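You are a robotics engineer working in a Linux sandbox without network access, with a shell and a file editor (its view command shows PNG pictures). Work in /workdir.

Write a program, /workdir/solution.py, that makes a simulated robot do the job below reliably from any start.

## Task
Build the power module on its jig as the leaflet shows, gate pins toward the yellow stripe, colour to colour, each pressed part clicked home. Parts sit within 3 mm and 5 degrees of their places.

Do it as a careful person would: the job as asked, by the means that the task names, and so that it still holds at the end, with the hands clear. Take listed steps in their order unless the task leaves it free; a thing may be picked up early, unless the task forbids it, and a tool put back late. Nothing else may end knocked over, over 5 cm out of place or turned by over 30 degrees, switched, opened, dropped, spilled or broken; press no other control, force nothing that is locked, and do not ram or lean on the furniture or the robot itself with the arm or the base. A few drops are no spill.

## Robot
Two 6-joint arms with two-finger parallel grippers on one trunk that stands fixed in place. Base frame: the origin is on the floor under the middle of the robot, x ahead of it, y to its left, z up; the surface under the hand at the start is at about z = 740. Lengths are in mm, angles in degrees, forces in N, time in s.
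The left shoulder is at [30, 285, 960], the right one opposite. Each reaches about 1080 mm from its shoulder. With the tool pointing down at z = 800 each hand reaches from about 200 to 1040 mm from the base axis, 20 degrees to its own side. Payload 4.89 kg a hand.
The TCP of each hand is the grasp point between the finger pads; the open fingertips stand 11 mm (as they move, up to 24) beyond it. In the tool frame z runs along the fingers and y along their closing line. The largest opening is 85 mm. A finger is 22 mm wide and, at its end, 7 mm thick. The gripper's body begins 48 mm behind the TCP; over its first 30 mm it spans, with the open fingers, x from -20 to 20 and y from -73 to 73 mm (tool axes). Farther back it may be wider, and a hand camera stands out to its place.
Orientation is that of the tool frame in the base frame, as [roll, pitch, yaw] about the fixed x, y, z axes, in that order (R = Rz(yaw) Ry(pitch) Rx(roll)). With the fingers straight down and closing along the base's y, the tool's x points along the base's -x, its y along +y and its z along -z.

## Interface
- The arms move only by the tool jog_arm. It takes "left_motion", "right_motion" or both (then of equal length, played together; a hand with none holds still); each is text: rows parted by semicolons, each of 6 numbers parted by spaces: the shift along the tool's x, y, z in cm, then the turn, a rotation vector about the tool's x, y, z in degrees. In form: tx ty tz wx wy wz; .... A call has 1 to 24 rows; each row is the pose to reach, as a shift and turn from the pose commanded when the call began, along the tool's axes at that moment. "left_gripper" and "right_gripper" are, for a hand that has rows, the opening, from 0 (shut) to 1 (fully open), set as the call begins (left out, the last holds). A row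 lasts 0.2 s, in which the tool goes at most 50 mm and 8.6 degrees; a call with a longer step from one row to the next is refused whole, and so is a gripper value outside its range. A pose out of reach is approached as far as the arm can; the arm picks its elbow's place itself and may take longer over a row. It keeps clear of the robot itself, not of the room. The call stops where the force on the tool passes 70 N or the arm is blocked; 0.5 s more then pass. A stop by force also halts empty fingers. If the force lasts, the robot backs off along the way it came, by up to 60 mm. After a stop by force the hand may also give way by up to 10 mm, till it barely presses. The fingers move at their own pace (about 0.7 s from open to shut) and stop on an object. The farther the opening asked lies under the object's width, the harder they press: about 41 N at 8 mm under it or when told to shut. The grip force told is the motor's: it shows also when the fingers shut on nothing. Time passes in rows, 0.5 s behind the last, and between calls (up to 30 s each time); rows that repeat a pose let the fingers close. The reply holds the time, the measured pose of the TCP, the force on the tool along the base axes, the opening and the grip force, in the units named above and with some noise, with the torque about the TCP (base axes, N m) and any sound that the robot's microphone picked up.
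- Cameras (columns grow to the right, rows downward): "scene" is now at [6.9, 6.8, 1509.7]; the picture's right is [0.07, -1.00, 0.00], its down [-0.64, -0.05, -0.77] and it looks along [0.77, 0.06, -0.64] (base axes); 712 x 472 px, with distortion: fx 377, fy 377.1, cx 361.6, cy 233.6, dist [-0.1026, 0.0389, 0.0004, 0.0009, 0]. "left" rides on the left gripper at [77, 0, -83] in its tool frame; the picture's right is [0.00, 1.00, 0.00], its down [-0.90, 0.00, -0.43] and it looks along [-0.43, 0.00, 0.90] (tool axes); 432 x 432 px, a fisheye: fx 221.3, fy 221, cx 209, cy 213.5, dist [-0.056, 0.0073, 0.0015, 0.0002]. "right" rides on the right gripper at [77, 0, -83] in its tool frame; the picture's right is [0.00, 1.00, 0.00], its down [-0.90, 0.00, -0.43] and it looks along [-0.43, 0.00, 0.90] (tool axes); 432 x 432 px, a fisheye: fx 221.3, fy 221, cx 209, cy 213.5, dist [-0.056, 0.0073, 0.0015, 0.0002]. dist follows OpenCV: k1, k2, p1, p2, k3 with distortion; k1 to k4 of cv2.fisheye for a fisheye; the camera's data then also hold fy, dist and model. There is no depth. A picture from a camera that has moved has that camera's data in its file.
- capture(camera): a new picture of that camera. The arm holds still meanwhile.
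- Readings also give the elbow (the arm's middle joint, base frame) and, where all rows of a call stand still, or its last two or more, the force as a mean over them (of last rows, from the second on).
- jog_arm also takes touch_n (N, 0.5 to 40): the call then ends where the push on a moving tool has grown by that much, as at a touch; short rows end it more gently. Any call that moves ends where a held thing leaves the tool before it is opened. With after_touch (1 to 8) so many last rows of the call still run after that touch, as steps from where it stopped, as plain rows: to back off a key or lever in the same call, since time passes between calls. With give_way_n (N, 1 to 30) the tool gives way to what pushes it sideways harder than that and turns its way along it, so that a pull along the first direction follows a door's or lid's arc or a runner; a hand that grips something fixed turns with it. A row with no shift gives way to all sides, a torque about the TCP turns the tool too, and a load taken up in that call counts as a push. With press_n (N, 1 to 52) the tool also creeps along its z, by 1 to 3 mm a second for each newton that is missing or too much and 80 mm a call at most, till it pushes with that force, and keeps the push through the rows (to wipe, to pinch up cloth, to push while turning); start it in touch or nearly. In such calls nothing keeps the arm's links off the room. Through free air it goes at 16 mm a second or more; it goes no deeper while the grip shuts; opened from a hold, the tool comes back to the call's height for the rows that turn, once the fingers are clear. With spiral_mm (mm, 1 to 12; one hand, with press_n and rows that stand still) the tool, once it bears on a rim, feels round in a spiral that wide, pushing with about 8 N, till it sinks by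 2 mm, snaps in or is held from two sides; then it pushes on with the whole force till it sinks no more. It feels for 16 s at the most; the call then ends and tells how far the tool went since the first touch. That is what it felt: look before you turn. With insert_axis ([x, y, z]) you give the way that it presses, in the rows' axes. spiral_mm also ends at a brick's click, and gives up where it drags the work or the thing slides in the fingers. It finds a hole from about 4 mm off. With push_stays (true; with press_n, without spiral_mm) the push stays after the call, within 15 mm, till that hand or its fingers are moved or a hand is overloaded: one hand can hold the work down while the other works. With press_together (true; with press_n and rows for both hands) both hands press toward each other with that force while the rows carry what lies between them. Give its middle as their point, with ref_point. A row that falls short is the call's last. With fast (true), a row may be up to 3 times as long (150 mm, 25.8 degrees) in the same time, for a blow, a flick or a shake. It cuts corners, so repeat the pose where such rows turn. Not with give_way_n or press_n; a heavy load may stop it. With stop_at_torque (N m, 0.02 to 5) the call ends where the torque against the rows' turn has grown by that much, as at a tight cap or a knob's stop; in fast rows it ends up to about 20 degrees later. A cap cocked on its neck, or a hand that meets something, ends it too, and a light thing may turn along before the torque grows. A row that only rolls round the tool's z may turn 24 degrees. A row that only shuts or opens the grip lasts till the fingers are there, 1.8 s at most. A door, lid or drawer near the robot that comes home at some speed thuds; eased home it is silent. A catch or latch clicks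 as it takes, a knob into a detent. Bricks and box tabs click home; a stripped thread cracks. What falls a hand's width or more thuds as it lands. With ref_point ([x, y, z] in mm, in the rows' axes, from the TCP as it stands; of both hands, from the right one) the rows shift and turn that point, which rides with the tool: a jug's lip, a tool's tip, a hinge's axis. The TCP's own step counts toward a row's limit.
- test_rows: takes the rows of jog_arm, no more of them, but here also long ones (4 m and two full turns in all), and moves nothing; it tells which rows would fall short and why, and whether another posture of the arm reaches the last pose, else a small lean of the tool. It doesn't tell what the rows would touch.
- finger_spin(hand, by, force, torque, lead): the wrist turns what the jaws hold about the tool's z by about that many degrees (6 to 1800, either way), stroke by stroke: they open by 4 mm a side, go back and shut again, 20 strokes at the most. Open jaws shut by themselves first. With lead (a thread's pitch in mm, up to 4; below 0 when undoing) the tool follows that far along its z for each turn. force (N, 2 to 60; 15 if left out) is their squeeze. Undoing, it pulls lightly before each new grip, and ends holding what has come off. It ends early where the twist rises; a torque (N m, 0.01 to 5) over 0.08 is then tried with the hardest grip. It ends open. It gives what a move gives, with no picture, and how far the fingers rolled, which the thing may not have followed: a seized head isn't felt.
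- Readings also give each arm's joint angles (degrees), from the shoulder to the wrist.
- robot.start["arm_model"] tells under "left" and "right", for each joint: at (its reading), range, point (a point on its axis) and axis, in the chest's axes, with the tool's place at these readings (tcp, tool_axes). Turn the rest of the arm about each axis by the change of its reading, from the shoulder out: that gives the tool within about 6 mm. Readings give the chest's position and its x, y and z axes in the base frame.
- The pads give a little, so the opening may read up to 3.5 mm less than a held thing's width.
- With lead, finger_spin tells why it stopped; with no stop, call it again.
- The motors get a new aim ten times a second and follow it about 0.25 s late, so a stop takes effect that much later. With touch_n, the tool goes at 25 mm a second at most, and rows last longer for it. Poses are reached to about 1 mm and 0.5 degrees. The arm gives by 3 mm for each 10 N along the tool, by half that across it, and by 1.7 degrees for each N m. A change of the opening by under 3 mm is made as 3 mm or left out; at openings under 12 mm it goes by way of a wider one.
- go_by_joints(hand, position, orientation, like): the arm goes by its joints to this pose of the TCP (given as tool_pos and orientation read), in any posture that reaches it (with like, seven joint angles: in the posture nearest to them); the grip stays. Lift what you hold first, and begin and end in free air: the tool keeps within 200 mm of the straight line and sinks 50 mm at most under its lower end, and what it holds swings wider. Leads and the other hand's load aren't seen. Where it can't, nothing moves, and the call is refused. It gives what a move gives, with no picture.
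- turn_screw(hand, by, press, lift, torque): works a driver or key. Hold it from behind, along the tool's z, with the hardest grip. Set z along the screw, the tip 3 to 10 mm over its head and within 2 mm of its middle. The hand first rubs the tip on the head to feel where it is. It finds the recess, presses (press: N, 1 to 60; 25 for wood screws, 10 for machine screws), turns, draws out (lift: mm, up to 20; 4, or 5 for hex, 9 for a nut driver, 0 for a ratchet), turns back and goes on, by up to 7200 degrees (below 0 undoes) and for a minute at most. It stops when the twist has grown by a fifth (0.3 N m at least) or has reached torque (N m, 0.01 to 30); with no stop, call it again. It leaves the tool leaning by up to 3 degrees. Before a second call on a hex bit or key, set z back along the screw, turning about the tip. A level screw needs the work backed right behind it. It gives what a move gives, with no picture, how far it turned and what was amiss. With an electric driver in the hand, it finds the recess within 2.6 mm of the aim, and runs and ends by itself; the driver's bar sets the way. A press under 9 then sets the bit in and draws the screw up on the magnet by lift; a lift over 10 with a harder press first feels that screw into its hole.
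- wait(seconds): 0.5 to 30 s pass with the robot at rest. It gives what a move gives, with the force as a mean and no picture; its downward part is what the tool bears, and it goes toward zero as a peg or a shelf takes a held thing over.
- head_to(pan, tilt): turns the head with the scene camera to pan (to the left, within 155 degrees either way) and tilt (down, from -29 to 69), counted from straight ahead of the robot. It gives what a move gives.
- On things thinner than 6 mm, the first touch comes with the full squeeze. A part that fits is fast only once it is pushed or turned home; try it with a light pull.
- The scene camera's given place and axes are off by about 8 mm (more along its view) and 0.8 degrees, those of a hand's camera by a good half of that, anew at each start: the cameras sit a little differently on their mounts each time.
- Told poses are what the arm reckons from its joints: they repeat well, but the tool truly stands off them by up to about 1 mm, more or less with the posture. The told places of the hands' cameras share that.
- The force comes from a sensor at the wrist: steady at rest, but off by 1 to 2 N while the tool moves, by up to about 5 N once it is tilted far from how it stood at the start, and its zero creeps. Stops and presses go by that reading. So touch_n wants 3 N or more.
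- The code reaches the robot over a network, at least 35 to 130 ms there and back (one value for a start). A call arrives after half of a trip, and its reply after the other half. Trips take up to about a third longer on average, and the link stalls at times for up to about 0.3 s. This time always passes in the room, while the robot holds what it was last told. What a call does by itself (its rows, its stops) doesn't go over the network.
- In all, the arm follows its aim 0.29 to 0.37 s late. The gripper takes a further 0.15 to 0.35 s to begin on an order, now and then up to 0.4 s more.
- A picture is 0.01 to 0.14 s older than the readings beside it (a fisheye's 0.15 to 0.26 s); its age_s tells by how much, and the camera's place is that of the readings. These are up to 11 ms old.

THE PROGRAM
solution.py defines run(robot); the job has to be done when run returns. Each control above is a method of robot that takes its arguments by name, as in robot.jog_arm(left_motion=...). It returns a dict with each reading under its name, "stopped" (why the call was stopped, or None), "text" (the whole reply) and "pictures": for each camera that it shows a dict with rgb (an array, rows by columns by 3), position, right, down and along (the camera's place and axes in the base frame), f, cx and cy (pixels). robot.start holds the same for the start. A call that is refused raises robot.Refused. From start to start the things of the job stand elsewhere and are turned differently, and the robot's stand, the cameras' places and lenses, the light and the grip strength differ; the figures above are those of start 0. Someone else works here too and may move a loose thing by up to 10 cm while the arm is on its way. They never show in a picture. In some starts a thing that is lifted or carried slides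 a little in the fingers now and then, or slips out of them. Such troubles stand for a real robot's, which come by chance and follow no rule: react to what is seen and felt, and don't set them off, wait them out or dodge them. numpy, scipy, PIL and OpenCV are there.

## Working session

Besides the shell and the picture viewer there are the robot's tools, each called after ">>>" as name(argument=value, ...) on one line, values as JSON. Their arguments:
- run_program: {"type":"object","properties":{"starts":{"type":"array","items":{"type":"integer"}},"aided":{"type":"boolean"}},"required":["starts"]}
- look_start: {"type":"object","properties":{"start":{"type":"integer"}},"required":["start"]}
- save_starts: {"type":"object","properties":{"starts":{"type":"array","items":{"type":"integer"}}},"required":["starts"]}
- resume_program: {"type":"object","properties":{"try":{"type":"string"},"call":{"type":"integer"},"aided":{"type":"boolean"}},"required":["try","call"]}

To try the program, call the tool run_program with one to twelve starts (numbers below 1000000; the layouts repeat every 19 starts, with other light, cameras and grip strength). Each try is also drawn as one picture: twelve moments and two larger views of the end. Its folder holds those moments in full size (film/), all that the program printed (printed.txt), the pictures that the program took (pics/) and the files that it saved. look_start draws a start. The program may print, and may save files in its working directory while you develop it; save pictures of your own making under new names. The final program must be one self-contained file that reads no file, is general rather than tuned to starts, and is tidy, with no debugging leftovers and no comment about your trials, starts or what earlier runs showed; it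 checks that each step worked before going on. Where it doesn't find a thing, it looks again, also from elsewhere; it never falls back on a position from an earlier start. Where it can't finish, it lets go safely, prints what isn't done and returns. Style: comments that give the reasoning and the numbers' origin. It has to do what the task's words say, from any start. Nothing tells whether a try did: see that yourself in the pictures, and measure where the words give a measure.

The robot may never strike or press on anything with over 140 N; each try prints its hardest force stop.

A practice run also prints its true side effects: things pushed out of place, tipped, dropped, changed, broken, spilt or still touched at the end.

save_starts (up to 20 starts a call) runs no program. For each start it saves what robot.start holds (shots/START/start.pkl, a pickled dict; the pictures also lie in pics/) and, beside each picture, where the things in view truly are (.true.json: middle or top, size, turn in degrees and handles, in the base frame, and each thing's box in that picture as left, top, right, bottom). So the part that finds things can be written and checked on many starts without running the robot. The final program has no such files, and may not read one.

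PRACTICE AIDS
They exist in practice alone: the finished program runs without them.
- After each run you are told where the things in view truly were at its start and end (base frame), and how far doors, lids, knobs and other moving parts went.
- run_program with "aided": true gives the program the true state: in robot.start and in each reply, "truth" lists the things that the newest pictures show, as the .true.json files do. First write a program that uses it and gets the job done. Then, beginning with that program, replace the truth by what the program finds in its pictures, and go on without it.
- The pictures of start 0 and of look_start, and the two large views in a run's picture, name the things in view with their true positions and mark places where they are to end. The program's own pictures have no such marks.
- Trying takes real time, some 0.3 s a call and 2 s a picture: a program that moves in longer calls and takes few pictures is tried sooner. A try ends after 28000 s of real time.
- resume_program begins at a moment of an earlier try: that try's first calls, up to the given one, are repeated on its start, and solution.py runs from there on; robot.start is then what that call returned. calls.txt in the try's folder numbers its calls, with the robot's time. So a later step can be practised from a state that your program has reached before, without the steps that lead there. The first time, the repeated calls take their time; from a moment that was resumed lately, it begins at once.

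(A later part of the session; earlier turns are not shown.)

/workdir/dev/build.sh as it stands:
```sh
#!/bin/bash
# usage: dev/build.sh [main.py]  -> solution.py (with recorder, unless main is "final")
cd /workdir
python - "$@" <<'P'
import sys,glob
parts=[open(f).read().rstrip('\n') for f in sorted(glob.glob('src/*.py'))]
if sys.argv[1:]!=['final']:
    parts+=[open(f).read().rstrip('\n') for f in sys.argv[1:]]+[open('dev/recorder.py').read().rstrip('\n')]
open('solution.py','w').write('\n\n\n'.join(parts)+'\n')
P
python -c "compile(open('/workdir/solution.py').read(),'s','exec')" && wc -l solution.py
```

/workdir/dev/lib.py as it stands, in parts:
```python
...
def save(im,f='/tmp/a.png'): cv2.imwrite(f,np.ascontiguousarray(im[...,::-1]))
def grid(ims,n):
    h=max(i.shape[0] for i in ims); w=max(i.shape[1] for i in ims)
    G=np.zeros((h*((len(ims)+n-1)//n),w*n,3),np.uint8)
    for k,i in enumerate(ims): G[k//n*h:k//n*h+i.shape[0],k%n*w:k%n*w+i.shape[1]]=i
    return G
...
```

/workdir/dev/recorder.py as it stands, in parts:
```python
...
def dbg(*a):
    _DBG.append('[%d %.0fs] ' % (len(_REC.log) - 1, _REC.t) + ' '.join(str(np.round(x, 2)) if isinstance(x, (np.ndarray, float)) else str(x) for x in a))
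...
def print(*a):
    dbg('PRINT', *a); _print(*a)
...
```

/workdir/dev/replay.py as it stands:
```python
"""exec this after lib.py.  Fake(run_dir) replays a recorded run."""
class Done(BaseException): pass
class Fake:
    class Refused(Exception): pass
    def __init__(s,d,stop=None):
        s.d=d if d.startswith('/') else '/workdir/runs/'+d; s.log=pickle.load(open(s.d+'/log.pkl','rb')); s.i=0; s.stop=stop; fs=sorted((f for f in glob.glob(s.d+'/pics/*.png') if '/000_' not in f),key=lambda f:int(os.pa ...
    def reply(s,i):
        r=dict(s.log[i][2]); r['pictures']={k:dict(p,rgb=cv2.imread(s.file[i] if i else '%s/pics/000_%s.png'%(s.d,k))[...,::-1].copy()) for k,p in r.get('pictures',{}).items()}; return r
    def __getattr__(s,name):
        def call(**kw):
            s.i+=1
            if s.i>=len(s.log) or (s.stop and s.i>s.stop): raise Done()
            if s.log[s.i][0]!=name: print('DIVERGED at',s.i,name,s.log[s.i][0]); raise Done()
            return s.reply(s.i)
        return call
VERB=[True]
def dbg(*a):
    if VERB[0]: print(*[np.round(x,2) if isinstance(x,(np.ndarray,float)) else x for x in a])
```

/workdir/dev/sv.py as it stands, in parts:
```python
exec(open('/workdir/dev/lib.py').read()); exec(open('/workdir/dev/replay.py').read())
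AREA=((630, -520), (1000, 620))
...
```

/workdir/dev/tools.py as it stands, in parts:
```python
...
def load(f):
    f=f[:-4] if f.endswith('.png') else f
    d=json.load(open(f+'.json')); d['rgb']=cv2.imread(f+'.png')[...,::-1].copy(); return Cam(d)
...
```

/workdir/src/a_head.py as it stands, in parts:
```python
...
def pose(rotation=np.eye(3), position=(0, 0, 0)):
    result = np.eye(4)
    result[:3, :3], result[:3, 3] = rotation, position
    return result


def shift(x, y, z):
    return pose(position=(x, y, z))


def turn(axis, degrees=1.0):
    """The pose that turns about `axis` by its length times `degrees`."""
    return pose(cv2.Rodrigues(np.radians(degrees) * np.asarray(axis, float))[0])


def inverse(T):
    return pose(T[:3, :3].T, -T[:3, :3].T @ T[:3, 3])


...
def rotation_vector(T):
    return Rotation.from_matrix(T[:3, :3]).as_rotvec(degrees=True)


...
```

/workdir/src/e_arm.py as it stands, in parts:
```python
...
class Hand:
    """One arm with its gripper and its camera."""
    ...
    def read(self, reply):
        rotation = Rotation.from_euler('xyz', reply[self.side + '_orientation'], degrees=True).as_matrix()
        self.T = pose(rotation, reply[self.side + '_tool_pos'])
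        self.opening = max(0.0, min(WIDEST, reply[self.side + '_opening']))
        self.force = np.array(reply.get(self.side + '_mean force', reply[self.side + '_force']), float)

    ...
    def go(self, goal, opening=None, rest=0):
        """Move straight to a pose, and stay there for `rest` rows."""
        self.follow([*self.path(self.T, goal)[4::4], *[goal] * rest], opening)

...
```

View /workdir/runs/010_start1/film.png

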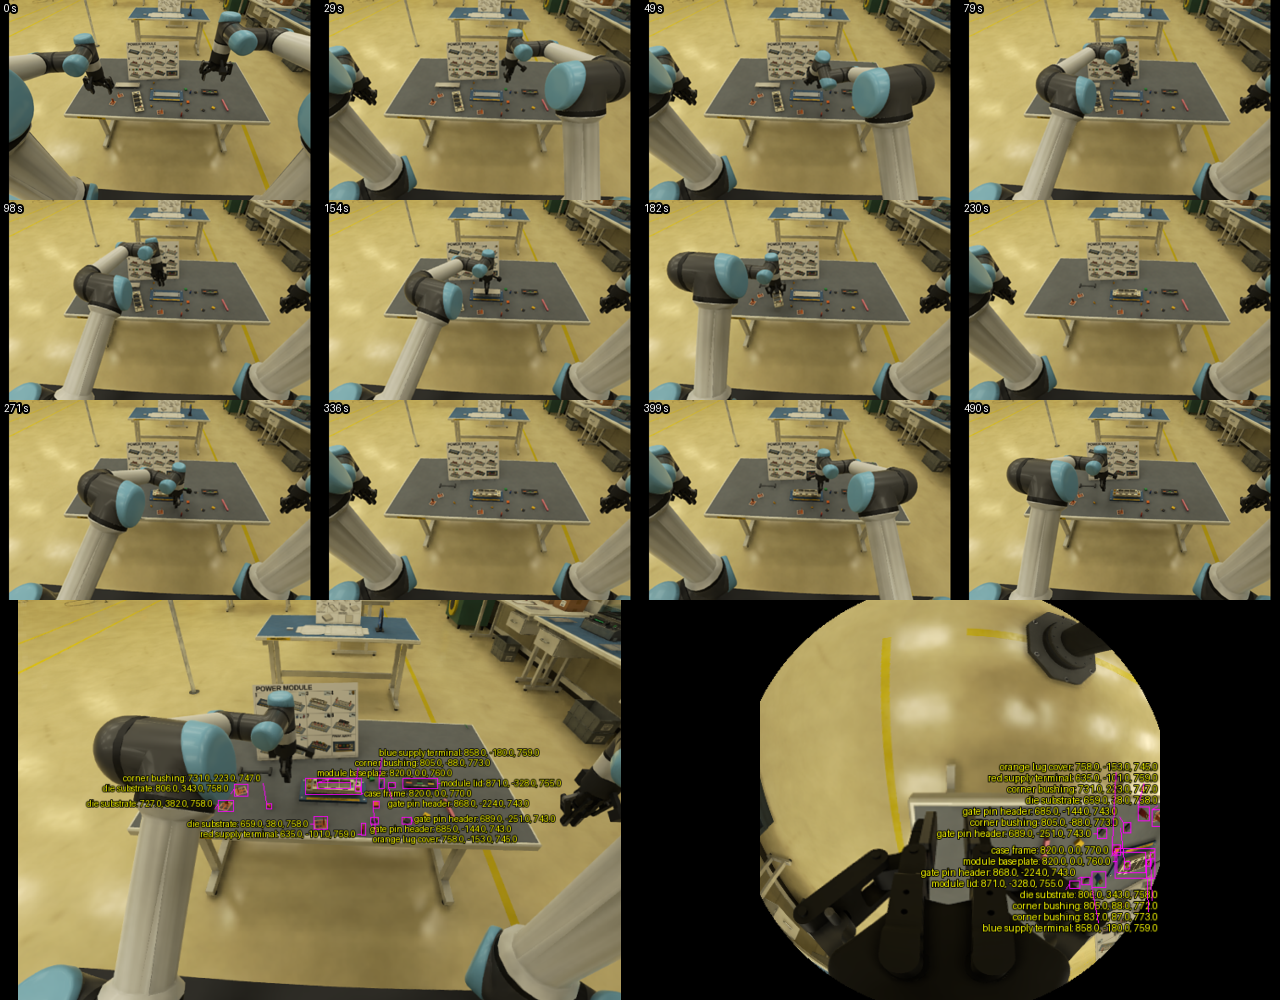

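```bash
cd /workdir; grep -v '  rival' runs/010_start4/dbg.txt | cut -c1-220 | tail -n +30
```

```text
[110 195s]    feel True [ 0.37  0.33 -3.1 ] [-0.25 -0.02  0.34] F [-0.9  0.4 -0.7] o 59.2 
[112 198s]    press 6 [ 0.67  0.5  -3.2 ] [-0.05 -0.02  0.24] F [-1.65  1.22  3.97] o 59.2 []
[114 199s]    open [ 0.57  0.5  -3.2 ] [-0.05 -0.02  0.24] F [0.07 0.79 0.09] o 64.4 
[119 203s] RESULT frame 0.76 0.9 [ 0.19  0.8  -2.37] [0.   0.   0.27]
[119 203s] ===== 2 bushing
[119 203s] plan bushing stops 1 left w 13.8 lean 45.0 45.0 to [700.  68. 740.] merit 2.83
[121 206s] plan bushing stops 1 left w 13.8 lean 45.0 45.0 to [700.  68. 740.] merit 2.83
[125 212s] hover fit 2 0.73 [655.82  80.2  742.05] moved [ 0.16 -0.17 -4.85] -0.36
[127 216s] at grasp True [ 2.66 -0.14 -2.59] [-0.18 -0.1   0.38]
[127 216s] PRINT a finger met something on its way to the bushing
[127 216s] plan bushing stops 2 left w 18.0 lean 0.0 0.0 to [707.79 -11.5  746.9 ] merit 3.92
[131 223s] stray 758.63 -93.96 16.88 8.44
[131 223s] plan bushing stops 2 left w 18.0 lean 0.0 0.0 to [707.79 -11.5  746.9 ] merit 3.19
[133 228s] hover fit 2 0.74 [ 757.38 -134.55  744.49] moved [-0.03 -0.07 -2.41] -0.67
[135 232s] at grasp False [0.3  0.32 0.21] [0.1  0.   0.23]
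[137 233s] gripped 17.6 force [-0.34  0.43  0.47] 0.55 shift in tool [-1.26  0.4  -0.18] [-0.05 -0.02  0.65]
[142 241s] set down False -2.26 [-0.1  0.8 -0.1]
[143 243s] plan bushing stops 2 left w 13.8 lean 0.0 0.0 to [755.5  120.21 746.9 ] merit 5.28
[146 249s] plan bushing stops 2 left w 13.8 lean 0.0 0.0 to [755.5  120.21 746.9 ] merit 5.24
[148 252s] hover fit 2 0.78 [873.33 118.29 745.22] moved [ 0.25 -0.64 -1.68] -2.27
[150 256s] at grasp False [0.11 0.1  0.01] [ 0.3   0.3  -0.01]
[152 258s] gripped 14.0 force [-0.63  0.64  1.66] 0.37 shift in tool [-0.77 -1.65  0.47] [-0.23 -0.29 -9.21]
[157 266s] set down True -1.59 [-0.3  0.9  0.7]
[158 268s] plan bushing stops 2 left w 13.8 lean 7.5 7.5 to [755.5  192.21 746.9 ] merit 4.76
[162 273s] plan bushing stops 2 left w 13.8 lean 7.5 7.5 to [755.5  192.21 746.9 ] merit 4.62
[164 278s] hover fit 2 0.7 [888.99  11.14 745.  ] moved [ 0.34  0.27 -1.9 ] 1.02
[166 282s] at grasp False [ 0.29 -0.18 -0.52] [-0.21 -0.2  -0.08]
[168 283s] gripped 14.0 force [-0.47  0.56  0.21] 0.46 shift in tool [-0.77 -0.63  0.58] [-0.55  0.2  -5.99]
[173 293s] set down True -1.45 [-1.   1.   0.8]
[174 294s] plan bushing stops 2 left w 13.8 lean 0.0 0.0 to [692.21  63.5  746.9 ] merit 5.46
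[178 300s] plan bushing stops 1 left w 13.8 lean 45.0 45.0 to [700.  68. 740.] merit 2.84
[180 304s] hover fit 2 0.79 [655.13  79.95 738.56] moved [ 0.5   0.01 -8.34] -2.89
[182 308s] at grasp True [ 4.84  0.43 -5.21] [-0.14  0.2   0.14]
[182 308s] PRINT a finger met something on its way to the bushing
[182 308s] plan bushing stops 1 left w 13.8 lean 45.0 45.0 to [700. -16. 740.] merit 3.1
[186 313s] plan bushing stops 1 left w 13.8 lean 45.0 45.0 to [700. -16. 740.] merit 3.1
[190 319s] hover fit 2 0.87 [699.49 -14.85 742.79] moved [ 0.39 -0.36 -4.11] -0.34
[192 323s] at grasp True [ 2.09  0.45 -2.39] [ 0.09 -0.2  -0.19]
[192 323s] PRINT a finger met something on its way to the bushing
[192 323s] plan bushing stops 1 left w 13.8 lean 45.0 45.0 to [760. 128. 740.] merit 3.11
[196 331s] plan bushing stops 1 left w 13.8 lean 45.0 45.0 to [760. 128. 740.] merit 3.09
[200 336s] hover fit 2 0.9 [759.14 127.58 739.93] moved [-0.4   0.5  -6.97] 0.38
[202 340s] at grasp True [ 4.31 -0.78 -3.64] [ 0.3  0.4 -0.2]
[202 340s] PRINT a finger met something on its way to the bushing
[202 340s] plan bushing stops 1 left w 13.8 lean 45.0 45.0 to [760. 200. 740.] merit 3.11
[206 346s] plan bushing stops 1 left w 13.8 lean 45.0 45.0 to [760. 200. 740.] merit 3.1
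[210 351s] hover fit 2 0.81 [759.38 199.26 740.78] moved [ 0.21 -0.09 -6.12] -0.31
[212 355s] at grasp True [ 3.4   0.1  -3.64] [-0.09  0.3   0.18]
[212 355s] PRINT a finger met something on its way to the bushing
[212 355s] PRINT CRASH Traceback (most recent call last):
  File "solution.py", line 1561, in run
    try: _inner(_REC)
         ~~~~~~^^^^^^
  File "solution.py", line 1527, in run
    b.fit_part(seat)
    ~~~~~~~~~~^^^^^^
  File "solution.py", line 1462, in fit_part
    raise Setback('gave up')
<run_path>.Setback: gave up

[212 355s] cpu 53.92
```

```bash
cd /workdir; cat > /tmp/lg.py <<'E'
import pickle,sys,numpy as np
L=pickle.load(open('/workdir/runs/%s/log.pkl'%sys.argv[1],'rb'))
side=sys.argv[4] if len(sys.argv)>4 else 'left'
for i in range(int(sys.argv[2]),int(sys.argv[3])+1):
    n,kw,r=L[i]
    k={a:(b if not a.endswith('motion') else '%d rows, last %s'%(b.count(';')+1,' '.join('%.2f'%float(v) for v in b.split(';')[-1].split()))) for a,b in kw.items()}
    ex=[l for l in r.get('text','').split('\n') if not l.startswith(('time','left_','right_','chest','head pan','left joints','right joints'))]
    print(i,n[:3],k,r.get('time'),r.get(side+'_tool_pos'),r.get(side+'_orientation'),'F',r.get(side+'_force'),r.get(side+'_opening'),r.get(side+'_finger_force'),[e[:150] for e in ex])
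E
python /tmp/lg.py 010_start1 157 176; python - <<'E'
import pickle
L=pickle.load(open('/workdir/runs/010_start1/log.pkl','rb'))
print(L[288][2]['text']); print(list(L[288][2].keys()))
for i,l in enumerate(L):
    if 'heard' in l[2].get('text',''): print(i,l[0],[x for x in l[2]['text'].split('\n') if 'heard' in x])
E
```

```text
157 jog {'left_motion': '2 rows, last 0.03 -0.00 0.34 -0.21 0.35 0.37'} 278.2 [835.8, 89.4, 819.3] [179.9, -0.3, -98.7] F [0.2, -0.3, 0.2] 13.4 41.6 []
158 jog {'left_motion': '2 rows, last -0.05 -0.03 -0.04 0.09 -0.25 -0.13'} 279.4 [836.8, 90.1, 820.0] [179.9, -0.3, -98.7] F [-0.3, -0.5, -0.5] 13.4 42.1 []
159 jog {'left_motion': '2 rows, last 0.03 0.06 0.03 0.09 -0.25 -0.13'} 280.6 [836.7, 89.9, 819.8] [-179.7, 0.3, -98.7] F [-0.3, -0.3, 0.1] 13.4 42.0 []
160 jog {'left_motion': '2 rows, last 0.01 0.05 0.01 -0.31 0.35 -0.13'} 281.7 [835.6, 90.1, 820.0] [179.9, -0.3, -98.7] F [-0.1, -0.4, 0.0] 13.4 42.2 []
161 jog {'left_motion': '2 rows, last 0.02 -0.06 0.03 0.09 -0.25 -0.13'} 282.9 [835.6, 88.9, 818.9] [179.8, 0.2, -98.2] F [-0.3, -0.5, 0.4] 13.4 41.4 []
162 cap {'camera': 'left'} None None None F None None None ['taken']
163 jog {'left_motion': '3 rows, last 0.01 -0.03 0.23 0.18 0.33 -8.12'} 284.4 [836.5, 89.2, 817.3] [179.9, -0.2, -90.3] F [-0.1, -0.6, 0.4] 13.4 41.8 []
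164 jog {'left_motion': '2 rows, last 0.04 0.04 0.05 0.10 -0.15 -0.20'} 285.6 [835.8, 89.2, 816.2] [-179.7, -0.2, -90.0] F [0.4, -0.1, -0.2] 13.4 41.7 []
165 jog {'left_motion': '2 rows, last 0.04 -0.03 -0.06 -0.30 -0.15 0.10'} 286.8 [836.3, 88.8, 816.7] [-179.8, -0.2, -90.0] F [-0.1, -0.3, -0.1] 13.4 41.2 []
166 jog {'left_motion': '2 rows, last 0.00 0.02 -0.01 -0.20 -0.15 0.10'} 287.9 [836.5, 88.7, 816.7] [179.7, 0.3, -90.0] F [-0.4, -0.4, 0.0] 13.4 41.9 []
167 jog {'left_motion': '2 rows, last -0.01 0.04 -0.01 0.30 0.35 0.10'} 289.1 [835.6, 88.8, 816.8] [179.7, -0.2, -90.5] F [0.0, -0.3, 0.1] 13.4 41.8 []
168 jog {'touch_n': 4.0, 'left_motion': '7 rows, last -0.00 -0.06 2.50 0.30 -0.15 -0.40'} 290.6 [835.8, 88.7, 809.8] [-179.7, -0.2, -90.4] F [0.4, 0.2, 0.9] 13.4 42.0 ["stopped in row 5 (left hand): the force on the tool changed by as much as was asked; the commanded pose now lies on the row's line, as far along as th"]
169 cap {'camera': 'left'} None None None F None None None ['taken']
170 jog {'press_n': 12, 'left_motion': '8 rows, last 0.00 0.00 0.00 0.00 0.00 0.00'} 293.0 [836.0, 88.6, 809.8] [-179.7, -0.2, -89.9] F [-2.8, 1.2, 13.2] 13.4 42.1 []
171 jog {'press_n': 25, 'left_motion': '8 rows, last 0.00 0.00 0.00 0.00 0.00 0.00'} 295.4 [835.8, 87.8, 797.5] [-179.5, -0.5, -89.9] F [-5.2, -0.4, 21.7] 13.1 41.8 []
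172 jog {'press_n': 40, 'left_motion': '8 rows, last 0.00 0.00 0.00 0.00 0.00 0.00'} 297.8 [835.8, 87.7, 795.0] [-179.6, -0.4, -89.9] F [-10.0, 1.5, 39.5] 13.1 41.8 []
173 cap {'camera': 'left'} None None None F None None None ['taken']
174 jog {'left_motion': '1 rows, last 0.00 0.00 0.00 0.00 0.00 0.00', 'left_gripper': np.float64(0.2211764705882353)} 300.1 [835.8, 87.7, 795.0] [-179.9, -0.4, -89.9] F [0.2, 0.0, 0.4] 19.2 0.2 []
175 jog {'left_motion': '2 rows, last 0.02 -0.01 -3.00 0.00 0.00 0.00'} 301.2 [835.9, 88.6, 804.2] [-179.9, -0.4, -89.9] F [-0.1, -0.8, 0.2] 19.2 0.1 []
176 cap {'camera': 'left'} None None None F None None None ['taken']
time: 481.2
left_tool_pos: [804.2, 90.1, 795.0]
left_orientation: [-180.0, 0.1, -90.5]
left_force: [-8.0, 2.1, 25.0]
left_mean force: [-7.1, 2.3, 22.29]
left_moment: [0.11, 0.08, 0.0]
left_opening: 13.1
left_finger_force: 41.9
left_joint angles: [14.4, 55.1, 0.0, 60.0, 115.1, 90.1, 103.9]
left_elbow: [396.0, 325.9, 1202.9]
right_tool_pos: [520.2, -620.1, 962.5]
right_orientation: [180.0, 0.0, -180.0]
right_force: [-0.7, 0.4, 0.6]
right_mean force: [-0.62, 0.33, 0.44]
right_moment: [-0.08, -0.1, -0.01]
right_opening: 18.2
right_finger_force: 0.0
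right_joint angles: [-38.9, 4.9, 0.0, 112.4, 117.2, 90.0, -38.9]
right_elbow: [91.9, -437.2, 1382.9]
left joints allow a turn about the tool's z of: [280.0, -70.0]
chest position: [-0.6, 0.0, 959.9]
chest axes: [[1.0, 0.0, 0.0008], [0.0, 1.0, 0.0], [-0.0008, 0.0, 1.0]]
head pan, tilt: [2.5, 44.5]
heard: snap
['stopped', 'text', 'time', 'left_tool_pos', 'left_orientation', 'left_force', 'left_mean force', 'left_moment', 'left_opening', 'left_finger_force', 'left_joint angles', 'left_elbow', 'right_tool_pos', 'right_orientation', 'right_force', 'right_mean force', 'right_moment', 'right_opening', 'right_finger_force', 'right_joint angles', 'right_elbow', "left joints allow a turn about the tool's z of", 'chest position', 'chest axes', 'head pan, tilt', 'heard', 'pictures']
288 jog_arm ['heard: snap']
```

```bash
cd /workdir; cat > /tmp/q.py <<'E'
exec(open('/workdir/dev/lib.py').read())
L=pickle.load(open('/workdir/runs/010_start1/log.pkl','rb'))
def P(r,s): return pose(Rotation.from_euler('xyz',r[s+'_orientation'],degrees=True).as_matrix(),r[s+'_tool_pos'])
s='left'; C=P(L[0][2],s)
for i,(n,kw,r) in enumerate(L):
    if n!='jog_arm' or s+'_motion' not in kw: continue
    v=np.array(kw[s+'_motion'].split(';')[-1].split(),float)
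    C=C@shift(*v[:3]*10)@turn(v[3:]); M=P(r,s)
    if r['stopped'] or 'press_n' in kw: C=M; print(i,'reset'); continue
    if i<78 or 96<i<110: print(i,'cmd',C[:3,3],Rotation.from_matrix(C[:3,:3]).as_euler('xyz',degrees=True),'meas',M[:3,3],r[s+'_orientation'],'err',M[:3,3]-C[:3,3],rotation_vector(M@inverse(C)),r[s+'_joint angles'])
E
python /tmp/q.py | tail -32
```

```text
71 cmd [820.18   0.54 803.48] [-179.88    0.21  -89.91] meas [819.8   0.8 803.3] [-179.7, 0.3, -90.1] err [-0.38  0.26 -0.18] [ 0.09 -0.18 -0.19] [20.1, 63.3, 0.0, 42.4, 105.8, 90.4, 110.0]
72 cmd [820.28   0.64 803.75] [179.75  -0.16 -89.87] meas [820.3   1.  804.1] [179.8, -0.3, -90.1] err [0.02 0.36 0.35] [-0.14 -0.05 -0.23] [19.9, 63.4, 0.0, 42.0, 105.3, 89.7, 109.8]
74 cmd [819.83   0.75 799.99] [179.86   0.01 -89.63] meas [819.6   0.9 799.7] [179.8, -0.2, -89.6] err [-0.23  0.15 -0.29] [-0.21  0.06  0.03] [19.9, 63.5, 0.0, 42.4, 105.8, 89.7, 110.3]
75 cmd [819.95   0.72 800.57] [179.99   0.14 -89.92] meas [819.7   0.9 800.2] [179.7, 0.3, -90.2] err [-0.25  0.18 -0.37] [ 0.16  0.29 -0.28] [20.1, 63.7, 0.0, 41.8, 105.2, 90.2, 109.9]
76 cmd [819.97   0.7  800.64] [-179.78   -0.24  -89.62] meas [819.8   0.9 800.6] [-179.8, -0.2, -89.6] err [-0.17  0.2  -0.04] [0.04 0.02 0.02] [20.0, 63.2, 0.0, 43.0, 106.5, 89.9, 110.3]
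77 cmd [819.89   0.67 800.32] [179.95  -0.11 -89.92] meas [819.9   0.8 800.1] [179.9, -0.2, -90.0] err [ 0.01  0.13 -0.22] [-0.09  0.05 -0.08] [19.9, 63.5, 0.0, 42.4, 105.9, 89.8, 109.9]
78 reset
80 reset
97 cmd [750.61 203.34 811.2 ] [-179.84   -0.1  -162.58] meas [750.6 203.8 809.9] [-179.8, -0.1, -162.5] err [-0.01  0.46 -1.3 ] [-0.04 -0.01  0.08] [6.6, 42.6, 0.0, 81.8, 124.3, 89.7, 24.2]
98 cmd [820.23   0.22 811.15] [-179.8    -0.12   90.22] meas [819.7   0.8 809.2] [-179.7, -0.1, 90.3] err [-0.53  0.58 -1.95] [-0.02  0.1   0.08] [20.0, 63.2, 0.0, 41.5, 104.5, 90.0, -69.7]
99 cmd [821.05   0.19 808.02] [-179.9    -0.11   90.22] meas [820.7   0.6 806.6] [-179.8, -0.1, 90.4] err [-0.35  0.41 -1.42] [-0.01  0.1   0.18] [20.0, 63.5, 0.0, 41.4, 104.7, 90.0, -69.6]
100 cmd [820.85   0.37 807.49] [-179.91   -0.09   90.12] meas [820.7   0.5 806.2] [-179.8, -0.1, 90.4] err [-0.15  0.13 -1.29] [0.01 0.11 0.28] [20.0, 63.5, 0.0, 41.4, 104.8, 90.0, -69.6]
101 cmd [820.66   0.64 807.35] [-179.91   -0.08   90.02] meas [820.7   0.4 805.4] [-179.8, -0.1, 89.9] err [ 0.04 -0.24 -1.95] [ 0.02  0.11 -0.12] [20.0, 63.5, 0.0, 41.4, 104.8, 90.0, -70.1]
102 cmd [820.47   1.02 808.02] [-179.91   -0.06   90.42] meas [820.6   1.4 806.2] [-179.8, -0.1, 90.4] err [ 0.13  0.38 -1.82] [ 0.04  0.11 -0.02] [19.9, 63.4, 0.0, 41.6, 104.8, 90.0, -69.7]
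103 cmd [820.38   0.39 807.89] [-179.92   -0.04   90.32] meas [820.1   0.7 806.5] [-179.8, -0.1, 90.4] err [-0.28  0.31 -1.39] [0.06 0.12 0.08] [20.0, 63.4, 0.0, 41.7, 104.9, 90.0, -69.6]
105 cmd [820.53   0.07 804.37] [-179.82    0.02   90.13] meas [820.4   1.1 803.2] [-179.8, -0.1, 90.4] err [-0.13  1.03 -1.17] [0.11 0.02 0.27] [20.0, 63.5, 0.0, 41.8, 105.2, 90.0, -69.6]
106 cmd [820.6   -0.5  804.15] [-179.83    0.03   89.92] meas [820.4  -0.1 803. ] [-179.8, -0.1, 89.9] err [-0.2   0.4  -1.15] [ 0.13  0.03 -0.02] [20.1, 63.7, 0.0, 41.6, 105.1, 90.0, -70.1]
107 cmd [820.67   0.13 804.11] [-179.83    0.05   90.21] meas [820.4   0.  803. ] [-179.8, -0.1, 89.9] err [-0.27 -0.13 -1.11] [ 0.15  0.03 -0.31] [20.1, 63.7, 0.0, 41.6, 105.1, 90.0, -70.1]
108 cmd [820.74   0.67 804.08] [-179.84    0.06   90.5 ] meas [820.3   0.9 802.5] [-179.8, -0.1, 90.4] err [-0.44  0.23 -1.58] [ 0.16  0.04 -0.1 ] [20.0, 63.6, 0.0, 41.8, 105.3, 90.0, -69.6]
109 cmd [820.91   0.3  804.55] [-179.84    0.08   90.3 ] meas [820.3   0.9 803.2] [-179.8, -0.1, 90.4] err [-0.61  0.6  -1.35] [0.18 0.04 0.1 ] [20.0, 63.5, 0.0, 41.8, 105.2, 90.0, -69.6]
110 reset
112 reset
129 reset
168 reset
170 reset
171 reset
172 reset
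192 reset
285 reset
287 reset
288 reset
289 reset
```

```bash
cd /workdir; cat > /tmp/v1.py <<'E'
exec(open('/workdir/dev/lib.py').read()); exec(open('/workdir/dev/replay.py').read())
F=Fake('010_start1')
ims=[]
for i in (169,173,176, 236,240,243, 286,290,293):
    while F.log[i][0]!='capture': i+=1
    im=cv2.imread(F.file[i])[...,::-1]
    c=im[230:350,150:270]
    c=cv2.resize(c,None,fx=3.5,fy=3.5,interpolation=cv2.INTER_CUBIC).copy(); cv2.putText(c,str(i),(3,15),0,.5,(255,255,0)); ims.append(np.clip(c*1.4,0,255).astype(np.uint8))
save(grid(ims,3))
E
python /tmp/v1.py
```

```text
(no output)
```

View /tmp/a.png

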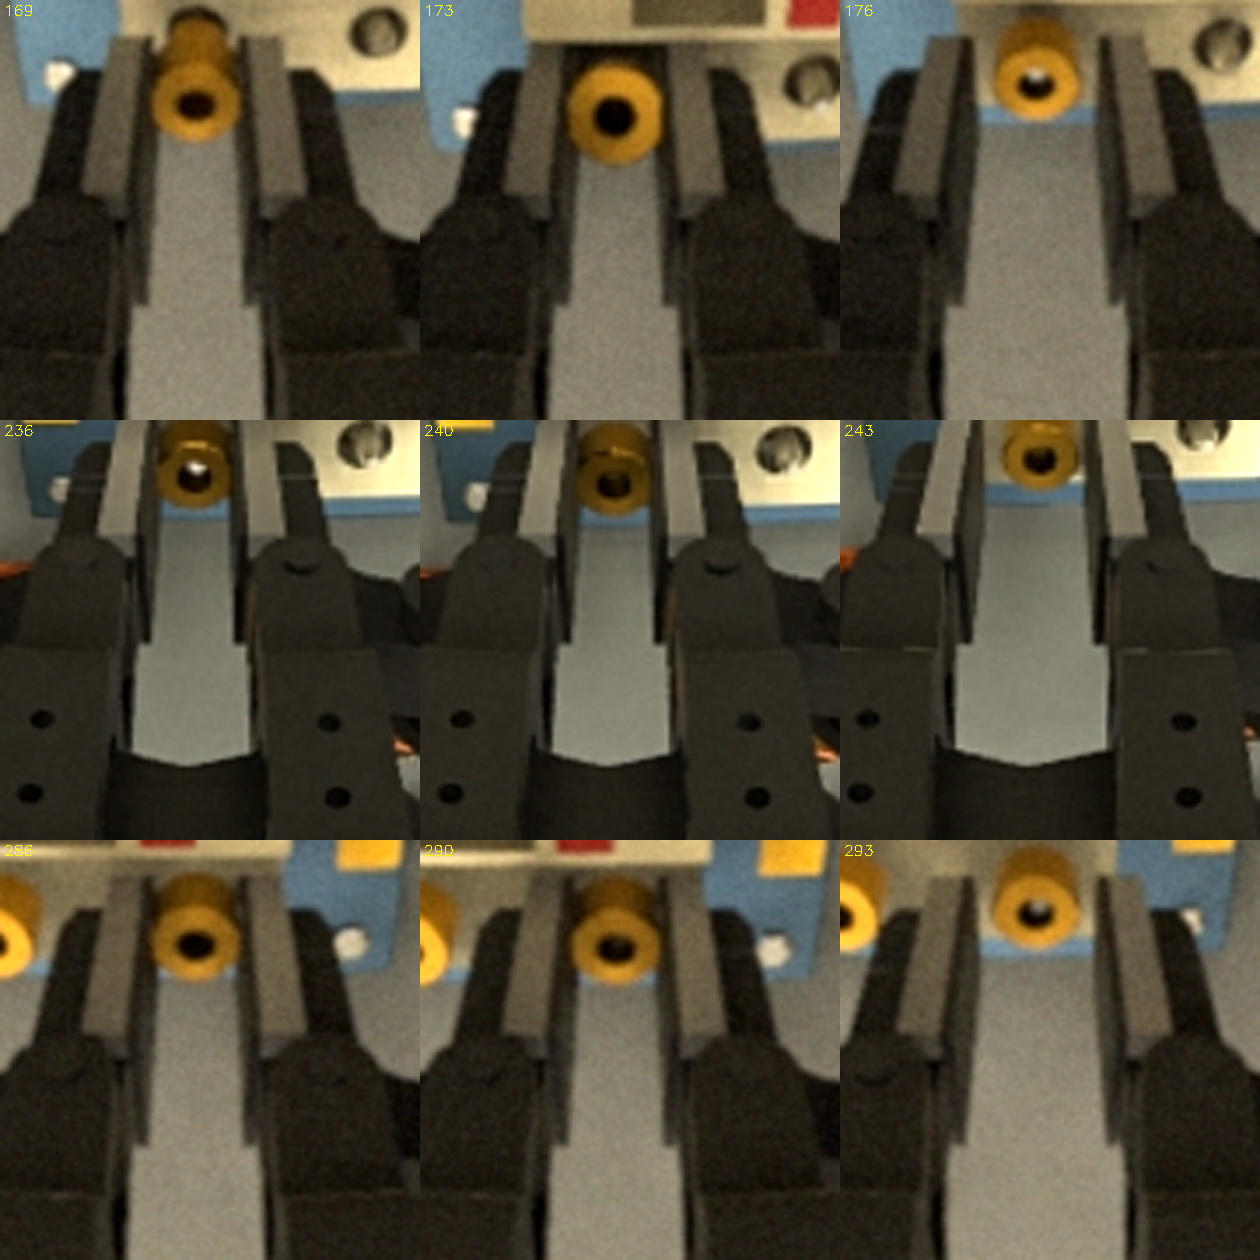

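```bash
cd /workdir; python - <<'E'
import json,glob
seen={}
for f in glob.glob('shots/*/pics/*.true.json')+glob.glob('shots/*/*.true.json'):
    d=json.load(open(f))
    for t in (d if isinstance(d,list) else d.get('things',d)):
        k=t['name'] if 'name' in t else str(t)[:30]
        seen.setdefault(k,[]).append(t)
for k,v in seen.items(): print(k,len(v),{a:b for a,b in v[0].items() if a not in('name','box')})
E
ls runs/010_start1; sed -n 1,30p runs/010_start4/dbg.txt | grep -v rival | cut -c1-200
```

```text
module baseplate 69 {'centre': [917.0, 354.0, 754.0], 'size': [194.0, 52.0, 5.0], 'yaw': -89.0, 'tilt': 0, 'foot_top_z': [752.0, 757.0]}
case frame 69 {'centre': [728.0, 331.0, 749.0], 'size': [201.0, 59.0, 18.0], 'yaw': 101.0, 'tilt': 0, 'foot_top_z': [740.0, 758.0]}
die substrate 207 {'centre': [938.0, 144.0, 758.0], 'size': [38.0, 42.0, 37.0], 'yaw': -152.0, 'tilt': 0, 'foot_top_z': [740.0, 777.0]}
corner bushing 243 {'centre': [824.0, 266.0, 747.0], 'size': [14.0, 13.0, 18.0], 'yaw': -93.0, 'tilt': 90, 'foot_top_z': [740.0, 753.0]}
gate pin header 207 {'centre': [947.0, 27.0, 743.0], 'size': [18.0, 7.0, 26.0], 'yaw': 150.0, 'tilt': 90, 'foot_top_z': [740.0, 747.0]}
red supply terminal 69 {'centre': [861.0, -119.0, 759.0], 'size': [8.0, 18.0, 38.0], 'yaw': -128.0, 'tilt': 0, 'foot_top_z': [740.0, 778.0]}
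blue supply terminal 69 {'centre': [887.0, -150.0, 759.0], 'size': [8.0, 18.0, 38.0], 'yaw': -92.0, 'tilt': 0, 'foot_top_z': [740.0, 778.0]}
module lid 69 {'centre': [943.0, -193.0, 755.0], 'size': [125.0, 47.0, 6.0], 'yaw': -97.0, 'tilt': 0, 'foot_top_z': [752.0, 758.0]}
orange lug cover 69 {'centre': [664.0, -215.0, 745.0], 'size': [22.0, 11.0, 19.0], 'yaw': 66.0, 'tilt': 90, 'foot_top_z': [740.0, 751.0]}
green lug cover 27 {'centre': [803.0, -97.0, 745.0], 'size': [22.0, 11.0, 19.0], 'yaw': 97.0, 'tilt': 90, 'foot_top_z': [740.0, 751.0]}
yellow lug cover 6 {'centre': [871.0, -250.0, 745.0], 'size': [22.0, 11.0, 19.0], 'yaw': 134.0, 'tilt': 90, 'foot_top_z': [740.0, 751.0]}
calls.txt
dbg.txt
film
film.png
log.pkl
pics
printed.txt
snap0.pkl
snap1.pkl
snap2.pkl
snap3.pkl
snap4.pkl
snap5.pkl
solution.py
[38 61s] cal right [ 1.64 -0.69 -2.22] [-0.18  0.31 -0.08] [820.19 -50.09 740.  ] slips [0.07 0.17 0.11]
[56 99s] cal left [-2.78 -1.05 -6.38] [-0.08  0.16 -0.21] [820.05 -50.54 740.  ] slips [0.18 0.18 0.11]
```

```bash
cd /workdir; cat > dev/m3.py <<'E'
def run(robot):
    h = Hand(robot, 'left')
    h.go(h.T @ turn(Z, 30), rest=1); T0 = h.T.copy(); C = np.zeros(6)
    def step(*v, n=2):
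        v = np.array(v, float); C[:] += v
        r = robot.jog_arm(left_motion='; '.join([' '.join('%.4f' % x for x in (*v[:3] / 10, *v[3:]))] * n)); h.read(r)
        D = inverse(T0) @ h.T
        dbg(C, '|', D[:3, 3], rotation_vector(D))
    for _ in range(12): step(.2, 0, 0, 0, 0, 0)
    for _ in range(8): step(-.2, 0, 0, 0, 0, 0)
    for d in (3.3, -3.0, 3.3, -3.0, 3.3, -3.0): step(d, 0, 0, 0, 0, 0)
    for d in (5.5, 7.3, -9.1): step(0, 0, d, 0, 0, 0)
    for _ in range(7): step(0, 0, 0, 0, 0, .12)
    for _ in range(6): step(0, .25, 0, 0, 0, 0, n=5)
E
dev/build.sh dev/m3.py
```

```text
1521 solution.py
```

>>> run_program(starts=[0])

```text
start 0: the program ran to its end; ended at 52 s after 43 calls; force stops 0; side effects: none; picture: runs/011_start0/film.png
truly, at the start (base frame, mm): module baseplate middle [913.0, 289.0, 754.0], turned -87.0 degrees; case frame middle [813.0, 197.0, 749.0], turned 96.0 degrees; die substrate middle [683.0, 438.0, 758.0], turned 170.0 degrees; die substrate middle [722.0, 284.0, 758.0], turned -38.0 degrees; die substrate middle [668.0, -7.0, 758.0], turned 166.0 degrees; corner bushing middle [751.0, -63.0, 747.0], turned -153.0 degrees; corner bushing middle [686.0, -175.0, 747.0], turned -27.0 degrees; corner bushing middle [978.0, -259.0, 747.0], turned 71.0 degrees; gate pin header middle [935.0, -116.0, 743.0], turned 177.0 degrees; gate pin header middle [627.0, -441.0, 743.0], turned -7.0 degrees; gate pin header middle [880.0, -479.0, 743.0], turned 52.0 degrees; red supply terminal middle [788.0, -199.0, 759.0], turned -103.0 degrees; blue supply terminal middle [698.0, -300.0, 759.0], turned -75.0 degrees; module lid middle [890.0, -351.0, 755.0], turned -126.0 degrees; orange lug cover middle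 [690.0, -240.0, 745.0], turned -156.0 degrees; green lug cover middle [906.0, -163.0, 745.0], turned 105.0 degrees
truly, at the end (base frame, mm): module baseplate middle [913.0, 289.0, 754.0], turned -87.0 degrees; case frame middle [813.0, 197.0, 749.0], turned 96.0 degrees; die substrate middle [683.0, 438.0, 758.0], turned 170.0 degrees; die substrate middle [722.0, 284.0, 758.0], turned -38.0 degrees; die substrate middle [668.0, -7.0, 758.0], turned 166.0 degrees; corner bushing middle [751.0, -63.0, 747.0], turned -153.0 degrees; corner bushing middle [686.0, -175.0, 747.0], turned -27.0 degrees; corner bushing middle [976.0, 0.0, 747.0], turned 111.0 degrees; gate pin header middle [935.0, -116.0, 743.0], turned 177.0 degrees; gate pin header middle [627.0, -441.0, 743.0], turned -7.0 degrees; gate pin header middle [880.0, -479.0, 743.0], turned 52.0 degrees; red supply terminal middle [788.0, -199.0, 759.0], turned -103.0 degrees; blue supply terminal middle [698.0, -300.0, 759.0], turned -75.0 degrees; module lid middle [890.0, -351.0, 755.0], turned -126.0 degrees; orange lug cover middle [690.0, -240.0, 745.0], turned -156.0 degrees; green lug cover middle [906.0, -163.0, 745.0], turned 105.0 degrees
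```

```bash
cd /workdir; cut -d']' -f2- runs/011_start0/dbg.txt
```

```text
 [0.2 0.  0.  0.  0.  0. ] | [0. 0. 0.] [ 0.  -0.  -0.1]
 [0.4 0.  0.  0.  0.  0. ] | [0. 0. 0.] [ 0.  -0.  -0.1]
 [0.6 0.  0.  0.  0.  0. ] | [ 0.  -0.  -0.1] [ 0.  -0.  -0.1]
 [0.8 0.  0.  0.  0.  0. ] | [ 0.98 -0.1  -0.1 ] [ 0.  -0.  -0.1]
 [1. 0. 0. 0. 0. 0.] | [ 0.93 -0.19  0.  ] [ 0.  -0.  -0.1]
 [1.2 0.  0.  0.  0.  0. ] | [ 0.98 -0.1   0.  ] [ 0.  -0.  -0.1]
 [1.4 0.  0.  0.  0.  0. ] | [ 0.98 -0.1   0.  ] [ 0.  -0.  -0.1]
 [1.6 0.  0.  0.  0.  0. ] | [ 0.98 -0.1   0.  ] [ 0.  -0.  -0.1]
 [1.8 0.  0.  0.  0.  0. ] | [ 0.98 -0.1   0.  ] [ 0.  -0.  -0.1]
 [2. 0. 0. 0. 0. 0.] | [ 1.81 -0.47 -0.1 ] [ 0.  -0.  -0.1]
 [2.2 0.  0.  0.  0.  0. ] | [ 1.81 -0.47  0.  ] [ 0.  -0.  -0.1]
 [2.4 0.  0.  0.  0.  0. ] | [ 2.45  0.44 -0.2 ] [ 0.  -0.  -0.1]
 [2.2 0.  0.  0.  0.  0. ] | [ 2.53  0.39 -0.1 ] [ 0.  -0.  -0.1]
 [2. 0. 0. 0. 0. 0.] | [ 2.53  0.39 -0.1 ] [ 0.  -0.  -0.1]
 [1.8 0.  0.  0.  0.  0. ] | [ 1.72 -0.42  0.  ] [ 0.  -0.  -0.1]
 [1.6 0.  0.  0.  0.  0. ] | [ 1.72 -0.42  0.  ] [ 0.  -0.  -0.1]
 [1.4 0.  0.  0.  0.  0. ] | [ 0.89 -0.05  0.  ] [ 0.  -0.  -0.1]
 [1.2 0.  0.  0.  0.  0. ] | [ 0.89 -0.05 -0.1 ] [ 0.  -0.  -0.1]
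 [1. 0. 0. 0. 0. 0.] | [ 0.89 -0.05 -0.1 ] [ 0.  -0.  -0.1]
 [0.8 0.  0.  0.  0.  0. ] | [ 0.89 -0.05 -0.1 ] [ 0.  -0.  -0.1]
 [4.1 0.  0.  0.  0.  0. ] | [ 4.08  0.07 -0.1 ] [ 0.  -0.  -0.1]
 [1.1 0.  0.  0.  0.  0. ] | [ 1.26 -0.61 -0.2 ] [ 0.  -0.  -0.1]
 [4.4 0.  0.  0.  0.  0. ] | [ 4.03 -0.02 -0.1 ] [ 0.  -0.  -0.1]
 [1.4 0.  0.  0.  0.  0. ] | [ 1.23 -0.48 -0.1 ] [ 0.  -0.  -0.1]
 [4.7 0.  0.  0.  0.  0. ] | [ 4.25 -0.03 -0.1 ] [ 0.  -0.  -0.1]
 [1.7 0.  0.  0.  0.  0. ] | [ 1.54 -0.54 -0.2 ] [ 0.  -0.  -0.1]
 [1.7 0.  5.5 0.  0.  0. ] | [ 1.59 -0.44  5.2 ] [ 0.  -0.  -0.1]
 [ 1.7  0.  12.8  0.   0.   0. ] | [ 1.6  -0.21 12.8 ] [ 0.  -0.  -0.1]
 [1.7 0.  3.7 0.  0.  0. ] | [ 1.59 -0.45  3.8 ] [ 0.  -0.  -0.1]
 [1.7  0.   3.7  0.   0.   0.12] | [ 1.67 -0.5   3.9 ] [ 0.  -0.  -0.1]
 [1.7  0.   3.7  0.   0.   0.24] | [ 1.67 -0.5   3.8 ] [0.  0.  0.4]
 [1.7  0.   3.7  0.   0.   0.36] | [ 1.67 -0.5   3.8 ] [0.  0.  0.4]
 [1.7  0.   3.7  0.   0.   0.48] | [ 1.67 -0.5   3.8 ] [0.  0.  0.4]
 [1.7 0.  3.7 0.  0.  0.6] | [ 1.67 -0.5   3.8 ] [0.  0.  0.4]
 [1.7  0.   3.7  0.   0.   0.72] | [ 1.67 -0.5   3.8 ] [0.  0.  0.4]
 [1.7  0.   3.7  0.   0.   0.84] | [ 1.67 -0.5   3.8 ] [0.  0.  0.9]
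 [1.7  0.25 3.7  0.   0.   0.84] | [ 1.67 -0.5   3.8 ] [0.  0.  0.9]
 [1.7  0.5  3.7  0.   0.   0.84] | [ 1.67 -0.5   3.8 ] [0.  0.  0.9]
 [1.7  0.75 3.7  0.   0.   0.84] | [1.39 0.82 3.8 ] [0.  0.  0.9]
 [1.7  1.   3.7  0.   0.   0.84] | [1.39 0.82 3.8 ] [0.  0.  0.9]
 [1.7  1.25 3.7  0.   0.   0.84] | [1.39 0.82 3.8 ] [0.  0.  0.9]
 [1.7  1.5  3.7  0.   0.   0.84] | [1.39 0.82 3.8 ] [0.  0.  0.9]
 cpu 0.13
```

```bash
cd /workdir; python /tmp/lg.py 010_start1 78 84 | cut -c1-420; python /tmp/lg.py 010_start1 285 295 | cut -c1-220; python /tmp/lg.py 010_start1 239 243 right| cut -c1-220; python - <<'E'
import pickle
L=pickle.load(open('/workdir/runs/010_start1/log.pkl','rb'))
print(L[168][2]['stopped']); print(L[175][1]); print(L[175][2]['text'][:300])
E
```

```text
78 jog {'touch_n': 4.0, 'left_motion': '8 rows, last -0.02 0.01 3.28 0.03 -0.13 -0.10'} 158.6 [819.4, 0.3, 774.1] [179.9, -0.2, -90.0] F [-0.1, -0.1, -1.0] 51.8 41.4 ["stopped in row 8 (left hand): the force on the tool changed by as much as was asked; the commanded pose now lies on the row's line, as far along as th"]
79 cap {'camera': 'left'} None None None F None None None ['taken']
80 jog {'press_n': 6, 'left_motion': '8 rows, last 0.00 0.00 0.00 0.00 0.00 0.00'} 161.1 [819.5, 0.3, 774.1] [179.9, -0.2, -90.0] F [0.2, -0.1, 0.0] 51.8 42.1 []
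81 cap {'camera': 'left'} None None None F None None None ['taken']
82 jog {'left_motion': '1 rows, last 0.00 0.00 0.00 0.00 0.00 0.00', 'left_gripper': np.float64(0.6705882352941176)} 163.8 [819.4, 0.4, 774.0] [179.9, -0.2, -90.0] F [-0.3, -0.3, 0.6] 57.3 0.1 []
83 jog {'left_motion': '2 rows, last 0.01 0.01 -3.00 0.00 0.00 0.00'} 165.0 [819.2, 0.7, 802.7] [179.9, -0.2, -90.0] F [-0.1, -0.3, 0.0] 57.3 0.1 []
84 cap {'camera': 'left'} None None None F None None None ['taken']
285 jog {'touch_n': 4.0, 'left_motion': '6 rows, last 0.04 0.02 2.50 -0.00 0.10 -0.10'} 476.4 [804.2, 90.2, 797.1] [-180.0, 0.2, -90.5] F [-0.6, 0.0, 0.8] 13.1 42.4 ["stopped in row 6 (left hand): the force on the tool c
286 cap {'camera': 'left'} None None None F None None None ['taken']
287 jog {'press_n': 12, 'left_motion': '8 rows, last 0.00 0.00 0.00 0.00 0.00 0.00'} 478.8 [804.4, 90.1, 797.0] [-179.9, 0.1, -90.5] F [-3.9, 1.3, 11.9] 13.1 41.8 []
288 jog {'press_n': 25, 'left_motion': '8 rows, last 0.00 0.00 0.00 0.00 0.00 0.00'} 481.2 [804.2, 90.1, 795.0] [-180.0, 0.1, -90.5] F [-8.0, 2.1, 25.0] 13.1 41.9 ['heard: snap']
289 jog {'press_n': 40, 'left_motion': '8 rows, last 0.00 0.00 0.00 0.00 0.00 0.00'} 483.6 [804.2, 90.2, 795.0] [-179.9, 0.0, -90.5] F [-12.2, 4.2, 40.0] 13.1 41.4 []
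290 cap {'camera': 'left'} None None None F None None None ['taken']
291 jog {'left_motion': '1 rows, last 0.00 0.00 0.00 0.00 0.00 0.00', 'left_gripper': np.float64(0.2211764705882353)} 486.0 [804.5, 90.1, 795.0] [180.0, 0.1, -90.5] F [-0.3, -0.1, 0.4] 18.2 0.1 []
292 jog {'left_motion': '2 rows, last -0.01 0.00 -3.00 0.00 0.00 0.00'} 487.2 [804.6, 90.1, 804.0] [180.0, 0.1, -90.5] F [-0.2, 0.0, -0.1] 18.2 0.0 []
293 cap {'camera': 'left'} None None None F None None None ['taken']
294 jog {'left_motion': '1 rows, last -0.00 -0.00 -1.79 -0.00 0.00 -0.00'} 488.3 [804.5, 90.2, 822.3] [180.0, 0.1, -90.5] F [0.6, 0.0, -0.6] 18.2 0.0 []
295 jog {'left_motion': '4 rows, last -7.10 -0.02 -0.65 -0.00 0.10 -0.50', 'left_gripper': 0.23529411764705882} 489.8 [805.1, 161.3, 828.5] [180.0, 0.1, -90.0] F [-0.5, -0.6, 0.8] 18.2 0.1 []
239 jog {'press_n': 40, 'right_motion': '8 rows, last 0.00 0.00 0.00 0.00 0.00 0.00'} 410.4 [804.0, -89.3, 795.3] [179.7, -0.1, 89.7] F [-8.2, -3.9, 39.7] 13.4 41.8 []
240 cap {'camera': 'right'} None None None F None None None ['taken']
241 jog {'right_motion': '1 rows, last 0.00 0.00 0.00 0.00 0.00 0.00', 'right_gripper': np.float64(0.2211764705882353)} 412.8 [804.6, -89.2, 795.5] [179.9, 0.0, 89.7] F [-0.3, 0.1, 0.9] 18.2 0.2 []
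242 jog {'right_motion': '2 rows, last 0.00 0.01 -3.00 0.00 0.00 0.00'} 413.9 [803.6, -89.3, 803.9] [179.9, 0.0, 89.7] F [-0.3, -0.3, 0.4] 18.2 0.1 []
243 cap {'camera': 'right'} None None None F None None None ['taken']
stopped in row 5 (left hand): the force on the tool changed by as much as was asked; the commanded pose now lies on the row's line, as far along as the tool got
{'left_motion': '0.0209 -0.0052 -2.9999 -0.0000 -0.0000 -0.0000; 0.0209 -0.0052 -2.9999 0.0000 0.0000 0.0000'}
time: 301.2
left_tool_pos: [835.9, 88.6, 804.2]
left_orientation: [-179.9, -0.4, -89.9]
left_force: [-0.1, -0.8, 0.2]
left_moment: [0.11, -0.02, 0.0]
left_opening: 19.2
left_finger_force: 0.1
left_joint angles: [13.9, 58.8, 0.0, 51.2, 110.2, 89.7, 104.0]
left_elbow: [410.9, 326.0, 1180.1]
right_tool
```

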